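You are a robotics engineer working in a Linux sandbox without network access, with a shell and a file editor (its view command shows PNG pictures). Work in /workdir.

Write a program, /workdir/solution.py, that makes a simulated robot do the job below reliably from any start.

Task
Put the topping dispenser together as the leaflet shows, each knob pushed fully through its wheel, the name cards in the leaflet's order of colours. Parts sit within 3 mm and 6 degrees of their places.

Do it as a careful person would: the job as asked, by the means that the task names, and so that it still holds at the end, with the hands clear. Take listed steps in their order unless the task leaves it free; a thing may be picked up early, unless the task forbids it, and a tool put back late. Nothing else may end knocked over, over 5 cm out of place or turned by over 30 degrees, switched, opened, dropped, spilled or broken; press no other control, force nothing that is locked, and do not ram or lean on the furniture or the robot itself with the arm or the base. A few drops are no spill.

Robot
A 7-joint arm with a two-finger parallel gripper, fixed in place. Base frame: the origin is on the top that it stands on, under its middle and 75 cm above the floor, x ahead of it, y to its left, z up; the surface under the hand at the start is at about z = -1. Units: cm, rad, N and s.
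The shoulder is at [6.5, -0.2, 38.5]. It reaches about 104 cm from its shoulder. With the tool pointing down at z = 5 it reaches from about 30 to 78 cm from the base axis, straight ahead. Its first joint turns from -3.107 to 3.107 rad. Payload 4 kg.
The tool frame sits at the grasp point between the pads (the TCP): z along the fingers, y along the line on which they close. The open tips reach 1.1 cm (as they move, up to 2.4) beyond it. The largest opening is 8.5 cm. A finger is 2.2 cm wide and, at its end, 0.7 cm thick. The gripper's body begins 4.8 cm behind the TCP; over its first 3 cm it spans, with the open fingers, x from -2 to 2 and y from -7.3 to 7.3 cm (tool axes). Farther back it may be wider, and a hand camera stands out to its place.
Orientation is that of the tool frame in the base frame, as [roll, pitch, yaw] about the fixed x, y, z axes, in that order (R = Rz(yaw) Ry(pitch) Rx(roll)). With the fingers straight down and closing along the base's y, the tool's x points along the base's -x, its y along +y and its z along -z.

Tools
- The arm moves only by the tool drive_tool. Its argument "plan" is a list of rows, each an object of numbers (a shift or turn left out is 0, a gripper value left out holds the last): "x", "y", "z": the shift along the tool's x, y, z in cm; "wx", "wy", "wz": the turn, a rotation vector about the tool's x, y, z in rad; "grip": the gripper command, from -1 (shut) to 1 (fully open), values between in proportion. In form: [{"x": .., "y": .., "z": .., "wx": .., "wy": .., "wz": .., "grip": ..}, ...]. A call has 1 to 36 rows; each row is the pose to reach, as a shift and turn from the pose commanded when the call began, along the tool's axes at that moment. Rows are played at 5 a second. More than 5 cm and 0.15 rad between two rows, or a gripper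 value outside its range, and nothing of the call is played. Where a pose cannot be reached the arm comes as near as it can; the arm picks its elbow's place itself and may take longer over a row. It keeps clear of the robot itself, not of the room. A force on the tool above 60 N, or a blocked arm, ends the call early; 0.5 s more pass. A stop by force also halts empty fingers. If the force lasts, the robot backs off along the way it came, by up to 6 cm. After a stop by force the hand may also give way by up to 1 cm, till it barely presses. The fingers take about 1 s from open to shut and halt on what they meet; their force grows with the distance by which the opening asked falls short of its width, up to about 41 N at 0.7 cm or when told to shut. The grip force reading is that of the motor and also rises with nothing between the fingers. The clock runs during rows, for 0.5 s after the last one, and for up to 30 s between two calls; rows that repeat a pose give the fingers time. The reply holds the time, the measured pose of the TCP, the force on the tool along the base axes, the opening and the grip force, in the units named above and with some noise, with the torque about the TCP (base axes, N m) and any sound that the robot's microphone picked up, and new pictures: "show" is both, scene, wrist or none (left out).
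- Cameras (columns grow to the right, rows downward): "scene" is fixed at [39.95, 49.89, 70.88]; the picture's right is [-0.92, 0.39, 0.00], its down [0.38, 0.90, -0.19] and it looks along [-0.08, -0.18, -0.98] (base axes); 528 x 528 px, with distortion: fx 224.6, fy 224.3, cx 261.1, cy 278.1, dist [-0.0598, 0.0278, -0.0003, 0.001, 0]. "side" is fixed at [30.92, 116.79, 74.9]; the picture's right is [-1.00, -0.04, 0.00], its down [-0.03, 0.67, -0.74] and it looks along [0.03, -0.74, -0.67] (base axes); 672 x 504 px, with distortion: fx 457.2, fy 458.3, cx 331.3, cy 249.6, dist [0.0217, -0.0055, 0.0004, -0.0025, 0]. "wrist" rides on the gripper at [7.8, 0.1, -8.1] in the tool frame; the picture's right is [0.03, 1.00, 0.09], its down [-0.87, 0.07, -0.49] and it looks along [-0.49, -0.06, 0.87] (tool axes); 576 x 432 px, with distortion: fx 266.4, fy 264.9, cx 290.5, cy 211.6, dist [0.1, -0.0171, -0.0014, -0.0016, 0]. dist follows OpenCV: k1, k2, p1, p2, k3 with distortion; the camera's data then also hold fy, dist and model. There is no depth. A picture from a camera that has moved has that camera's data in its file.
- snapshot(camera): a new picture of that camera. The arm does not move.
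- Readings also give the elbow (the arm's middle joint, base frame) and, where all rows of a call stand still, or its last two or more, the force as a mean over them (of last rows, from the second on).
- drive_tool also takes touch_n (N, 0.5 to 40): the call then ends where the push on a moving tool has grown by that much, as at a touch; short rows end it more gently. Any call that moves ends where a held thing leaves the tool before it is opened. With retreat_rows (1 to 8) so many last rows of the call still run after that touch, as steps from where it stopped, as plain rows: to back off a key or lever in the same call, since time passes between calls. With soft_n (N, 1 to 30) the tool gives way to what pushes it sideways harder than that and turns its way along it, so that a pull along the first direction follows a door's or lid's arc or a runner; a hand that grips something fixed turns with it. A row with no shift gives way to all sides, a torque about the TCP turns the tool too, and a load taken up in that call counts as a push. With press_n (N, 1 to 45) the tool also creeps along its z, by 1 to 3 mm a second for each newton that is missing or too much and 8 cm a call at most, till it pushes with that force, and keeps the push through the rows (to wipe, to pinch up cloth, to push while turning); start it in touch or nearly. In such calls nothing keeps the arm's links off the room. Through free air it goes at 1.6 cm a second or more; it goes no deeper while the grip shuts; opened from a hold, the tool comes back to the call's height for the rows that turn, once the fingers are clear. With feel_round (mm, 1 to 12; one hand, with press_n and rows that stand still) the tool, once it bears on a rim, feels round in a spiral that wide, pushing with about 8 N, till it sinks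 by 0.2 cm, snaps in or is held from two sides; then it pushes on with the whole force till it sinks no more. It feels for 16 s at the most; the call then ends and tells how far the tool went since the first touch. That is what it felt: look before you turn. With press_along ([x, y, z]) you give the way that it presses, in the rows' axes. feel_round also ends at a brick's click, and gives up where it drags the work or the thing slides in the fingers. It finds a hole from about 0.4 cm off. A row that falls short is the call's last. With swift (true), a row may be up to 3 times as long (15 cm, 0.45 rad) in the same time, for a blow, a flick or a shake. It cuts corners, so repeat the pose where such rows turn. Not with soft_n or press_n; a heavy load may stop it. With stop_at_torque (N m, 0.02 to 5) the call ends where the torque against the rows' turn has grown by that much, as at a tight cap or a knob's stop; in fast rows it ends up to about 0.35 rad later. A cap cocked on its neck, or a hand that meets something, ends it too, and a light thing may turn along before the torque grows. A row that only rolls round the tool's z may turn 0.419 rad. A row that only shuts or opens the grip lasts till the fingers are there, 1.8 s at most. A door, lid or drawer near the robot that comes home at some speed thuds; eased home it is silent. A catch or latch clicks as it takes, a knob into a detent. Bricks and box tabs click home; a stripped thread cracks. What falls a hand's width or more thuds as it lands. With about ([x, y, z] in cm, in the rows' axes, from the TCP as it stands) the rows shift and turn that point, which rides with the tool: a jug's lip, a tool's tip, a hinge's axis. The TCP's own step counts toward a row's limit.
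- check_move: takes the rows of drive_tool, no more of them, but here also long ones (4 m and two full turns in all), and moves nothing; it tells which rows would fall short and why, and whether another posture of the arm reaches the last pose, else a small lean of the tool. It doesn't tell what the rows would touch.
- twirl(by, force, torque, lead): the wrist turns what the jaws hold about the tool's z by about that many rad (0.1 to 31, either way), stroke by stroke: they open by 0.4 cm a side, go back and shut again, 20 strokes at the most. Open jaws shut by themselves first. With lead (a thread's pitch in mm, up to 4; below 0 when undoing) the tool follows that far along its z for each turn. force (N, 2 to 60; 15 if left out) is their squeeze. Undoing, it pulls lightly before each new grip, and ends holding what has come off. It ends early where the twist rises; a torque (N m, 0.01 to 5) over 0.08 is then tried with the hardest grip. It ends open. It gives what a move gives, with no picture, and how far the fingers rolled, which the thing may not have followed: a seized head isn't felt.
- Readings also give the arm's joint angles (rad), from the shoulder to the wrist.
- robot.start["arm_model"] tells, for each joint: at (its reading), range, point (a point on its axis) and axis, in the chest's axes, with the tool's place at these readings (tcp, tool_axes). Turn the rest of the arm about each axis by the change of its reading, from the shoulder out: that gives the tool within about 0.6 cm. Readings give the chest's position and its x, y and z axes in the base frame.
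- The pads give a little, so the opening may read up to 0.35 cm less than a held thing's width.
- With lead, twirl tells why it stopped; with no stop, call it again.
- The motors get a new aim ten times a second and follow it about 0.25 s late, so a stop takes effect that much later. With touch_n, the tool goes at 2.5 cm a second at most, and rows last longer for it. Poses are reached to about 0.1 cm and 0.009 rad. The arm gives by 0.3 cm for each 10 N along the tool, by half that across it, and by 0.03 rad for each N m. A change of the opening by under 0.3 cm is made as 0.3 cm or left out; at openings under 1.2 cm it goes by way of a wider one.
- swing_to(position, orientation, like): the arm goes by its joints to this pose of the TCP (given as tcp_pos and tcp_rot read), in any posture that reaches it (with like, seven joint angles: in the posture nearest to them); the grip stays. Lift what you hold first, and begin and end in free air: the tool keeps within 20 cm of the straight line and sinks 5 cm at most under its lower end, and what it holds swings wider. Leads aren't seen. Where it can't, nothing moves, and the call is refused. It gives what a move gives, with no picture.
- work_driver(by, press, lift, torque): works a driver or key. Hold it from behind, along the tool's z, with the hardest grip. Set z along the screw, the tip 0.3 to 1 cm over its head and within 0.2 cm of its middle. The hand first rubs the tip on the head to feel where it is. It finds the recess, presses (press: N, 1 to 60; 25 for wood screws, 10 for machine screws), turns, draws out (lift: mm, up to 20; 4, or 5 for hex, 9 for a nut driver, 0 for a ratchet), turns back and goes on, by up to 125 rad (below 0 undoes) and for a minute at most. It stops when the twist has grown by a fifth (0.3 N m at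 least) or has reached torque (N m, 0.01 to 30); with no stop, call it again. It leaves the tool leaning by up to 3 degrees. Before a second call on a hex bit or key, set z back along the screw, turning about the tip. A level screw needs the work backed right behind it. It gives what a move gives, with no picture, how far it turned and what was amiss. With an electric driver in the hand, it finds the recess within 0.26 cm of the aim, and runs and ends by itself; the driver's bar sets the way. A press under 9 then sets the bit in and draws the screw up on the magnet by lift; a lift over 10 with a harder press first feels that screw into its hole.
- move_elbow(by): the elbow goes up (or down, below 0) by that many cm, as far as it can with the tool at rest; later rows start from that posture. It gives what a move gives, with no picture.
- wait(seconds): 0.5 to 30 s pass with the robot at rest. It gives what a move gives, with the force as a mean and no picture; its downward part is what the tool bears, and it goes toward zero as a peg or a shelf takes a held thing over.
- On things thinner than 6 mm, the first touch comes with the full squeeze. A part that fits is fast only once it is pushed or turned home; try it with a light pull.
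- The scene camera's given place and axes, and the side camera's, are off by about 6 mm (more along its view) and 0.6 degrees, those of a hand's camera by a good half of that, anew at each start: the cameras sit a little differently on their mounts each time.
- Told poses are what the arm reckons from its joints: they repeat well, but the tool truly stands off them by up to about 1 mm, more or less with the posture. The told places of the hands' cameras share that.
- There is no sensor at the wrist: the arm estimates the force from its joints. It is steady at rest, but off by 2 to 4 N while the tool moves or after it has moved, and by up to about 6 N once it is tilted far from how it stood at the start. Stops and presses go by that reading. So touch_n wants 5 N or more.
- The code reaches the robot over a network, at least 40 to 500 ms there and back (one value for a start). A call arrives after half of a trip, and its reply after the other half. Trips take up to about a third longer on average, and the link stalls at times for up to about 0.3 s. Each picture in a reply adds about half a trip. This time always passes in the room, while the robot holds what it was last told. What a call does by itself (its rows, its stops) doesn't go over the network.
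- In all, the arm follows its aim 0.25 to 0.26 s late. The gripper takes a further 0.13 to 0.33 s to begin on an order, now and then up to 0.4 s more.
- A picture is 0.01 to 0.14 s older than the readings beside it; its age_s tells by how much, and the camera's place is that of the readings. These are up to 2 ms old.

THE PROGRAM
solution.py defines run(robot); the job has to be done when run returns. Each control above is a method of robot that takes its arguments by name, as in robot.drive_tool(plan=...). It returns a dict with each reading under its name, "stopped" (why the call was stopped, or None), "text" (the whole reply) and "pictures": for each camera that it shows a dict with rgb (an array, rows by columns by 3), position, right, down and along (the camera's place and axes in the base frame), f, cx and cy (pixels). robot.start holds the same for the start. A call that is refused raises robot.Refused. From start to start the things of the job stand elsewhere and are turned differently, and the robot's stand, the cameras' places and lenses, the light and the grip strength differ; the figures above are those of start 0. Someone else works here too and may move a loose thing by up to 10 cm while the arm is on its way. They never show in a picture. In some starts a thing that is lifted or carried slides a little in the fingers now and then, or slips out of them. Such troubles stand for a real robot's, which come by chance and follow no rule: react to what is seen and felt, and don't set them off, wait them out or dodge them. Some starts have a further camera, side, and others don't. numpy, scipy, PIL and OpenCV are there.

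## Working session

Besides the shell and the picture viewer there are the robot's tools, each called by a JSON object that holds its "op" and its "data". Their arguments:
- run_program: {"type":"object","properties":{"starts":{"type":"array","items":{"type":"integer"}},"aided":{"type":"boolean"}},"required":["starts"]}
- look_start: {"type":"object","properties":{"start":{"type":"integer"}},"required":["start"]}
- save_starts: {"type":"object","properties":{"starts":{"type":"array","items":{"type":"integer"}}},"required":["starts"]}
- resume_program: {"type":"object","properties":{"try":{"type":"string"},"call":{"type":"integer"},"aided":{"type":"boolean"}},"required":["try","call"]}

Start 0 reads:
time: 0.0
tcp_pos: [16.11, 43.11, 35.13]
tcp_rot: [3.138, -0.002, 3.141]
force: [0.0, 0.0, 0.0]
moment: [0.0, 0.0, 0.0]
gripper_width: 8.51
grip_force: 0.1
joint angles: [1.281, 0.368, -0.079, 1.585, 0.028, 1.187, 1.777]
elbow: [10.81, 14.3, 77.8]
chest position: [-0.0, 0.0, 38.48]
chest axes: [[1.0, -0.0003, 0.0], [0.0003, 1.0, 0.0], [0.0, 0.0, 1.0]]
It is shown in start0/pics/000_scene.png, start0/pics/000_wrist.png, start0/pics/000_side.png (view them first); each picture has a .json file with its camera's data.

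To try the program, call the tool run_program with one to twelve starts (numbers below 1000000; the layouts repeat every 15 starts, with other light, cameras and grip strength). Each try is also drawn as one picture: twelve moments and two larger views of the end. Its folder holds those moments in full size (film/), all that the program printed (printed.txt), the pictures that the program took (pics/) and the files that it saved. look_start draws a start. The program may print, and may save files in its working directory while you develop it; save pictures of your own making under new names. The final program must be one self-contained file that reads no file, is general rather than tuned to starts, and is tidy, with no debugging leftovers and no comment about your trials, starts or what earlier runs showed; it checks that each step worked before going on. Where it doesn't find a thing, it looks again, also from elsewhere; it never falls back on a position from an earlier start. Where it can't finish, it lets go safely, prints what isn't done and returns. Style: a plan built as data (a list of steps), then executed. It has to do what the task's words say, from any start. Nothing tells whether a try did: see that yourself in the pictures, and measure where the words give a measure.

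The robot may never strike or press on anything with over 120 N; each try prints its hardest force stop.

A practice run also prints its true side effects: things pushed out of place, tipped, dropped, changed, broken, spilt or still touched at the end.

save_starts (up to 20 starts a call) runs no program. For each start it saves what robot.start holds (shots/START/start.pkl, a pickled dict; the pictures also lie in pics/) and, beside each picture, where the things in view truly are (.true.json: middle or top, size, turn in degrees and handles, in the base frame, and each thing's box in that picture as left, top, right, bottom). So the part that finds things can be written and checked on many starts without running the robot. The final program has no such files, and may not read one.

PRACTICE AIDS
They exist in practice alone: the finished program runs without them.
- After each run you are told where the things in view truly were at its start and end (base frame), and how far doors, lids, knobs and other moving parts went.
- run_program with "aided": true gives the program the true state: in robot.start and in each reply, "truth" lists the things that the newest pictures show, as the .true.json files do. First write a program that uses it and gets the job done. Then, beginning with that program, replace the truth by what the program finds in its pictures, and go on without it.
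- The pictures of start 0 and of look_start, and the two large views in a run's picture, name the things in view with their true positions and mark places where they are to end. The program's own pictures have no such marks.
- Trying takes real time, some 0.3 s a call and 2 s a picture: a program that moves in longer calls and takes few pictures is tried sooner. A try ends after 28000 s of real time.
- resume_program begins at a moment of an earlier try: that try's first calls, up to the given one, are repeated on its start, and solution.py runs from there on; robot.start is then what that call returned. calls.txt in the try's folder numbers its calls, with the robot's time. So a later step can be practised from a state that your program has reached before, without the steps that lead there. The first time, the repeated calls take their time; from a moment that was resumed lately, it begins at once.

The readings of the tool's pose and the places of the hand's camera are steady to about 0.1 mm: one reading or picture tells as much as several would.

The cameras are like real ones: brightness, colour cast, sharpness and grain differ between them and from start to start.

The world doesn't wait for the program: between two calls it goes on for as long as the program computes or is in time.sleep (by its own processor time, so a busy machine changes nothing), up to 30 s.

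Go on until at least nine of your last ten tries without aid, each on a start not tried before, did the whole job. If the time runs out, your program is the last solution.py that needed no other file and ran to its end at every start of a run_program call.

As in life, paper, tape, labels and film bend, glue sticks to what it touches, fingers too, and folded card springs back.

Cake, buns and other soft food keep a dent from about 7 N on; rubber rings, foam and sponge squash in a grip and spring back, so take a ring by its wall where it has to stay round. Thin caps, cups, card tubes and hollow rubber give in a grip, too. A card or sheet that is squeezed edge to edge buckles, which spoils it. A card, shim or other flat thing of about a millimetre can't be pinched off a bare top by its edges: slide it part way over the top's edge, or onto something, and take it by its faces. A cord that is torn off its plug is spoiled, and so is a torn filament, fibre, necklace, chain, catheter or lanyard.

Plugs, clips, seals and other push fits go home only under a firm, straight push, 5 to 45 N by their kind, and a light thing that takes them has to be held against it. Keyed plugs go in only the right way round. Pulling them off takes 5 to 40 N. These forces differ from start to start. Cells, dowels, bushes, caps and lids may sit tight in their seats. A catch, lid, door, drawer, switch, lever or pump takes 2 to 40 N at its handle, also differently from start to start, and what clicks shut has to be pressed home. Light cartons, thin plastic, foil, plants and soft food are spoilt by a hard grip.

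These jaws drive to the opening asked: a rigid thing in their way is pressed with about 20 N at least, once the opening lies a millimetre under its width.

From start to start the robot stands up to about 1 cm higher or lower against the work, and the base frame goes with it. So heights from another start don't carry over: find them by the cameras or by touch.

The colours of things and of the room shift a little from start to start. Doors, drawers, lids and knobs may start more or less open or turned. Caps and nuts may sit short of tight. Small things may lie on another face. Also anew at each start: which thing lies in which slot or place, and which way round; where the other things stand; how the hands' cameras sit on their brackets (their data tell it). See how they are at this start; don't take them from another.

```bash
cd /workdir && ls -laR . | head -50 && cat start0/pics/*.json && nproc && free -g && python3 -c "import cv2, scipy, numpy; print(cv2.__version__, scipy.__version__, numpy.__version__)"
```

```text
.:
total 16
drwxr-xr-x  4 agent agent 4096 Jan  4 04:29 .
drwxr-xr-x 22 root  root  4096 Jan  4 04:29 ..
drwxr-xr-x  2 agent agent 4096 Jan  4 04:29 pics
drwxr-xr-x  3 agent agent 4096 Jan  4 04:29 start0

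./pics:
total 8
drwxr-xr-x 2 agent agent 4096 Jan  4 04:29 .
drwxr-xr-x 4 agent agent 4096 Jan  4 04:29 ..

./start0:
total 12
drwxr-xr-x 3 agent agent 4096 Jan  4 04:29 .
drwxr-xr-x 4 agent agent 4096 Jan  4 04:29 ..
drwxr-xr-x 2 agent agent 4096 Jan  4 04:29 pics

./start0/pics:
total 1364
drwxr-xr-x 2 agent agent   4096 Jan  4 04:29 .
drwxr-xr-x 3 agent agent   4096 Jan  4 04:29 ..
-rw-r--r-- 1 agent agent    272 Jan  1  1970 000_scene.json
-rw-r--r-- 1 agent agent 445887 Jan  1  1970 000_scene.png
-rw-r--r-- 1 agent agent    274 Jan  1  1970 000_side.json
-rw-r--r-- 1 agent agent 552777 Jan  1  1970 000_side.png
-rw-r--r-- 1 agent agent    270 Jan  1  1970 000_wrist.json
-rw-r--r-- 1 agent agent 376664 Jan  1  1970 000_wrist.png
{"position": [39.95, 49.89, 70.88], "right": [-0.9198, 0.3923, 0.0], "down": [0.3849, 0.9026, -0.1927], "along": [-0.0756, -0.1772, -0.9813], "f": 224.6, "cx": 261.1, "cy": 278.1, "fy": 224.3, "dist": [-0.0598, 0.0278, -0.0003, 0.001, 0], "model": "radial", "age_s": 0.12}{"position": [30.92, 116.79, 74.9], "right": [-0.9992, -0.0405, 0.0], "down": [-0.0271, 0.668, -0.7437], "along": [0.0301, -0.7431, -0.6685], "f": 457.2, "cx": 331.3, "cy": 249.6, "fy": 458.3, "dist": [0.0217, -0.0055, 0.0004, -0.0025, 0], "model": "radial", "age_s": 0.065}{"position": [8.4, 43.21, 43.22], "right": [-0.0318, 0.9956, -0.0875], "down": [0.8716, 0.0705, 0.4851], "along": [0.4892, -0.0609, -0.87], "f": 266.4, "cx": 290.5, "cy": 211.6, "fy": 264.9, "dist": [0.1, -0.0171, -0.0014, -0.0016, 0], "model": "radial", "age_s": 0.019}2
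               total        used        free      shared  buff/cache   available
Mem:               3           0           3           0           0           3
Swap:              0           0           0
4.12.0 1.16.1 2.3.5
```

View /workdir/start0/pics/000_scene.png

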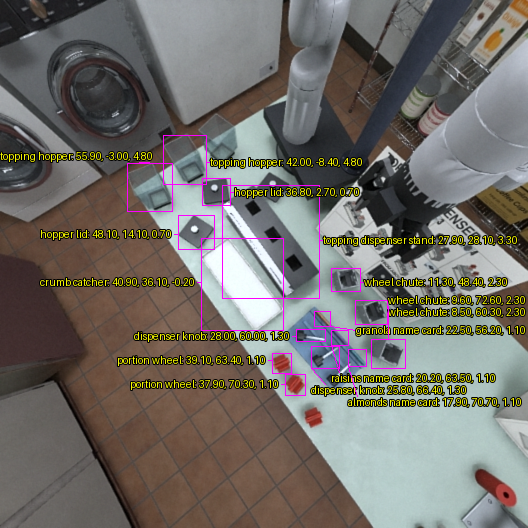

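View /workdir/start0/pics/000_wrist.png

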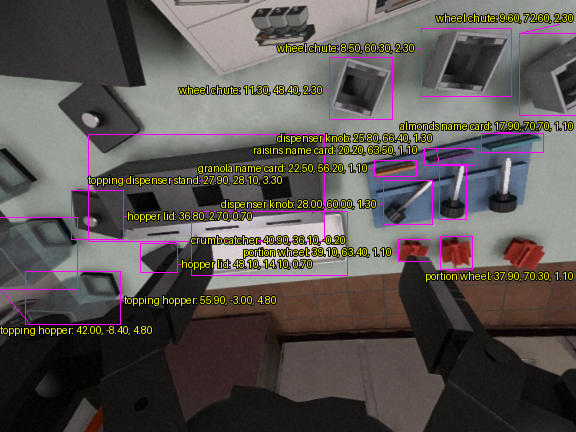

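View /workdir/start0/pics/000_side.png

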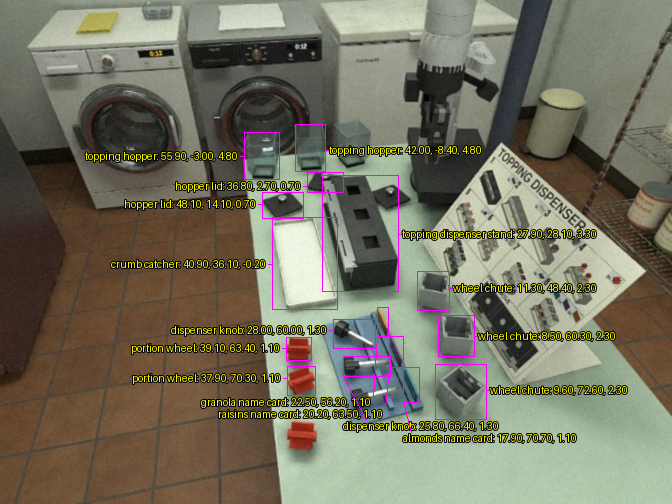

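{"op": "save_starts", "data": {"starts": [0,1,2,3,4,5,6,7,8,9,10,11,12,13,14]}}

```text
shots/0: start.pkl, pics/000_scene.true.json, pics/000_wrist.true.json, pics/000_side.true.json
shots/1: start.pkl, pics/000_scene.true.json, pics/000_wrist.true.json, pics/000_side.true.json
shots/2: start.pkl, pics/000_scene.true.json, pics/000_wrist.true.json, pics/000_side.true.json
shots/3: start.pkl, pics/000_scene.true.json, pics/000_wrist.true.json, pics/000_side.true.json
shots/4: start.pkl, pics/000_scene.true.json, pics/000_wrist.true.json, pics/000_side.true.json
shots/5: start.pkl, pics/000_scene.true.json, pics/000_wrist.true.json, pics/000_side.true.json
shots/6: start.pkl, pics/000_scene.true.json, pics/000_wrist.true.json, pics/000_side.true.json
shots/7: start.pkl, pics/000_scene.true.json, pics/000_wrist.true.json, pics/000_side.true.json
shots/8: start.pkl, pics/000_scene.true.json, pics/000_wrist.true.json, pics/000_side.true.json
shots/9: start.pkl, pics/000_scene.true.json, pics/000_wrist.true.json, pics/000_side.true.json
shots/10: start.pkl, pics/000_scene.true.json, pics/000_wrist.true.json, pics/000_side.true.json
shots/11: start.pkl, pics/000_scene.true.json, pics/000_wrist.true.json, pics/000_side.true.json
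shots/12: start.pkl, pics/000_scene.true.json, pics/000_wrist.true.json, pics/000_side.true.json
shots/13: start.pkl, pics/000_scene.true.json, pics/000_wrist.true.json, pics/000_side.true.json
shots/14: start.pkl, pics/000_scene.true.json, pics/000_wrist.true.json, pics/000_side.true.json
```

```bash
cd /workdir && ls -R shots/0 && cat shots/0/pics/000_scene.true.json && python3 -c "
import pickle
d=pickle.load(open('shots/0/start.pkl','rb'))
for k,v in d.items():
    if k=='pictures':
        for c,p in v.items():
            print(c,{a:(b if a!='rgb' else b.shape) for a,b in p.items()})
    else: print(k,repr(v))
"
```

```text
shots/0:
pics
start.pkl

shots/0/pics:
000_scene.json
000_scene.png
000_scene.true.json
000_side.json
000_side.png
000_side.true.json
000_wrist.json
000_wrist.png
000_wrist.true.json
{"time_s": 0.0, "things": [{"name": "topping dispenser stand", "centre": [27.9, 28.1, 3.3], "size": [34.0, 11.8, 8.6], "yaw": 101.0, "tilt": 0, "foot_top_z": [-1.0, 7.6], "box": [222, 185, 319, 298]}, {"name": "crumb catcher", "centre": [40.9, 36.1, -0.2], "size": [29.7, 11.2, 1.6], "yaw": 104.0, "tilt": 0, "foot_top_z": [-1.0, 0.6], "box": [201, 238, 283, 330]}, {"name": "granola name card", "centre": [22.5, 56.2, 1.1], "size": [5.6, 0.4, 3.4], "yaw": 107.0, "tilt": 0, "foot_top_z": [-0.6, 2.8], "box": [314, 311, 330, 326]}, {"name": "wheel chute", "centre": [11.3, 48.4, 2.3], "size": [5.6, 5.6, 6.6], "yaw": 77.0, "tilt": 0, "foot_top_z": [-1.0, 5.6], "box": [331, 268, 360, 291]}, {"name": "portion wheel", "centre": [39.1, 63.4, 1.1], "size": [4.6, 4.8, 4.1], "yaw": 90.0, "tilt": 0, "foot_top_z": [-1.0, 3.1], "box": [272, 353, 291, 373]}, {"name": "dispenser knob", "centre": [28.0, 60.0, 1.3], "size": [3.3, 8.7, 3.3], "yaw": 58.0, "tilt": 0, "foot_top_z": [-0.4,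 2.9], "box": [296, 329, 325, 341]}, {"name": "topping hopper", "centre": [55.9, -3.0, 4.8], "size": [8.6, 8.6, 11.5], "yaw": 91.0, "tilt": 0, "foot_top_z": [-1.0, 10.5], "box": [127, 163, 172, 211]}, {"name": "hopper lid", "centre": [48.1, 14.1, 0.7], "size": [8.8, 8.8, 3.3], "yaw": 123.0, "tilt": 0, "foot_top_z": [-1.0, 2.3], "box": [178, 215, 214, 249]}, {"name": "raisins name card", "centre": [20.2, 63.5, 1.1], "size": [5.6, 0.4, 3.4], "yaw": -73.0, "tilt": 0, "foot_top_z": [-0.6, 2.8], "box": [331, 330, 348, 345]}, {"name": "wheel chute", "centre": [8.5, 60.3, 2.3], "size": [5.6, 5.6, 6.6], "yaw": 85.0, "tilt": 0, "foot_top_z": [-1.0, 5.6], "box": [355, 300, 387, 324]}, {"name": "portion wheel", "centre": [37.9, 70.3, 1.1], "size": [4.6, 4.8, 4.1], "yaw": 115.0, "tilt": 0, "foot_top_z": [-1.0, 3.1], "box": [285, 374, 305, 395]}, {"name": "dispenser knob", "centre": [25.8, 66.4, 1.3], "size": [3.3, 8.7, 3.3], "yaw": 98.0, "tilt": 0, "foot_top_z": [-0.4, 2.9], "box": [311, 346, 339, 368]}, {"name": "topping hopper", "centre": [42.0, -8.4, 4.8], "size": [8.6, 8.6, 11.5], "yaw": 98.0, "tilt": 0, "foot_top_z": [-1.0, 10.5], "box": [163, 135, 206, 184]}, {"name": "hopper lid", "centre": [36.8, 2.7, 0.7], "size": [8.8, 8.8, 3.3], "yaw": 76.0, "tilt": 0, "foot_top_z": [-1.0, 2.3], "box": [202, 178, 230, 205]}, {"name": "almonds name card", "centre": [17.9, 70.7, 1.1], "size": [5.6, 0.4, 3.4], "yaw": 107.0, "tilt": 0, "foot_top_z": [-0.6, 2.8], "box": [348, 349, 366, 366]}, {"name": "wheel chute", "centre": [9.6, 72.6, 2.3], "size": [5.6, 5.6, 6.6], "yaw": 130.0, "tilt": 0, "foot_top_z": [-1.0, 5.6], "box": [371, 339, 405, 368]}]}stopped None
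text 'time: 0.0\ntcp_pos: [16.11, 43.11, 35.13]\ntcp_rot: [3.138, -0.002, 3.141]\nforce: [0.0, 0.0, 0.0]\nmoment: [0.0, 0.0, 0.0]\ngripper_width: 8.51\ngrip_force: 0.1\njoint angles: [1.281, 0.368, -0.079, 1.585, 0.028, 1.187, 1.777]\nelbow: [10.81, 14.3, 77.8]\nchest position: [-0.0, 0.0, 38.48]\nchest axes: [[1.0, -0.0003, 0.0], [0.0003, 1.0, 0.0], [0.0, 0.0, 1.0]]'
time 0.0
tcp_pos [16.11, 43.11, 35.13]
tcp_rot [3.138, -0.002, 3.141]
force [0.0, 0.0, 0.0]
moment [0.0, 0.0, 0.0]
gripper_width 8.51
grip_force 0.1
joint angles [1.281, 0.368, -0.079, 1.585, 0.028, 1.187, 1.777]
elbow [10.81, 14.3, 77.8]
chest position [-0.0, 0.0, 38.48]
chest axes [[1.0, -0.0003, 0.0], [0.0003, 1.0, 0.0], [0.0, 0.0, 1.0]]
scene {'position': array([39.95, 49.89, 70.88]), 'right': array([-0.9198,  0.3923,  0.    ]), 'down': array([ 0.3849,  0.9026, -0.1927]), 'along': array([-0.0756, -0.1772, -0.9813]), 'f': 224.6, 'cx': 261.1, 'cy': 278.1, 'fy': 224.3, 'dist': array([-0.0598,  0.0278, -0.0003,  0.001 ,  0.    ]), 'model': 'radial', 'age_s': 0.12, 'rgb': (528, 528, 3)}
wrist {'position': array([ 8.4 , 43.21, 43.22]), 'right': array([-0.0318,  0.9956, -0.0875]), 'down': array([0.8716, 0.0705, 0.4851]), 'along': array([ 0.4892, -0.0609, -0.87  ]), 'f': 266.4, 'cx': 290.5, 'cy': 211.6, 'fy': 264.9, 'dist': array([ 0.1   , -0.0171, -0.0014, -0.0016,  0.    ]), 'model': 'radial', 'age_s': 0.019, 'rgb': (432, 576, 3)}
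side {'position': array([ 30.92, 116.79,  74.9 ]), 'right': array([-0.9992, -0.0405,  0.    ]), 'down': array([-0.0271,  0.668 , -0.7437]), 'along': array([ 0.0301, -0.7431, -0.6685]), 'f': 457.2, 'cx': 331.3, 'cy': 249.6, 'fy': 458.3, 'dist': array([ 0.0217, -0.0055,  0.0004, -0.0025,  0.    ]), 'model': 'radial', 'age_s': 0.065, 'rgb': (504, 672, 3)}
arm_model {'at': [1.2816, 0.36844, -0.07802, 1.58511, 0.02845, 1.18682, 1.7764], 'range': [[-3.05433, 3.05433], [-2.19911, 2.19911], [-3.05433, 3.05433], [0.03491, 2.53073], [-3.05433, 3.05433], [-2.04204, 2.04204], [-3.05433, 3.05433]], 'point': [[6.0, 0.0, -12.83], [6.52, -0.15, 0.0], [9.29, 6.93, 19.63], [10.82, 14.33, 39.27], [14.14, 33.4, 31.53], [16.13, 43.03, 27.59], [16.09, 43.08, 10.84]], 'axis': [[0.0, 0.0, 1.0], [-0.9585, 0.2851, 0.0], [-0.1027, -0.3452, -0.9329], [-0.9763, 0.2146, 0.0281], [-0.189, -0.9086, 0.3723], [-0.9789, 0.2043, 0.0017], [0.0012, -0.0028, 1.0]], 'slides': [False, False, False, False, False, False, False], 'tcp': [16.07, 43.12, -3.36], 'tool_axes': [[-1.0, 0.0002, 0.0012], [0.0002, 1.0, 0.0028], [-0.0012, 0.0028, -1.0]]}
```

```bash
cd /workdir && mkdir -p v && python3 -c "
from PIL import Image
im=Image.open('shots/0/pics/000_side.png'); print(im.size)
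im.crop((220,100,672,470)).resize((452*3,370*3),Image.LANCZOS).save('v/a.png')
im=Image.open('shots/0/pics/000_wrist.png'); print(im.size)
im.resize((576*2,432*2),Image.LANCZOS).save('v/b.png')
W=Image.new('RGB',(528*3,528*2))
for k in range(3):
  for i in range(6):
    if k*6+i<15: W.paste(Image.open(f'shots/{k*6+i}/pics/000_scene.png'),(528*(i%3),528*(i//3)))
  W.save(f'v/sc{k}.png')
"
```

```text
(672, 504)
(576, 432)
```

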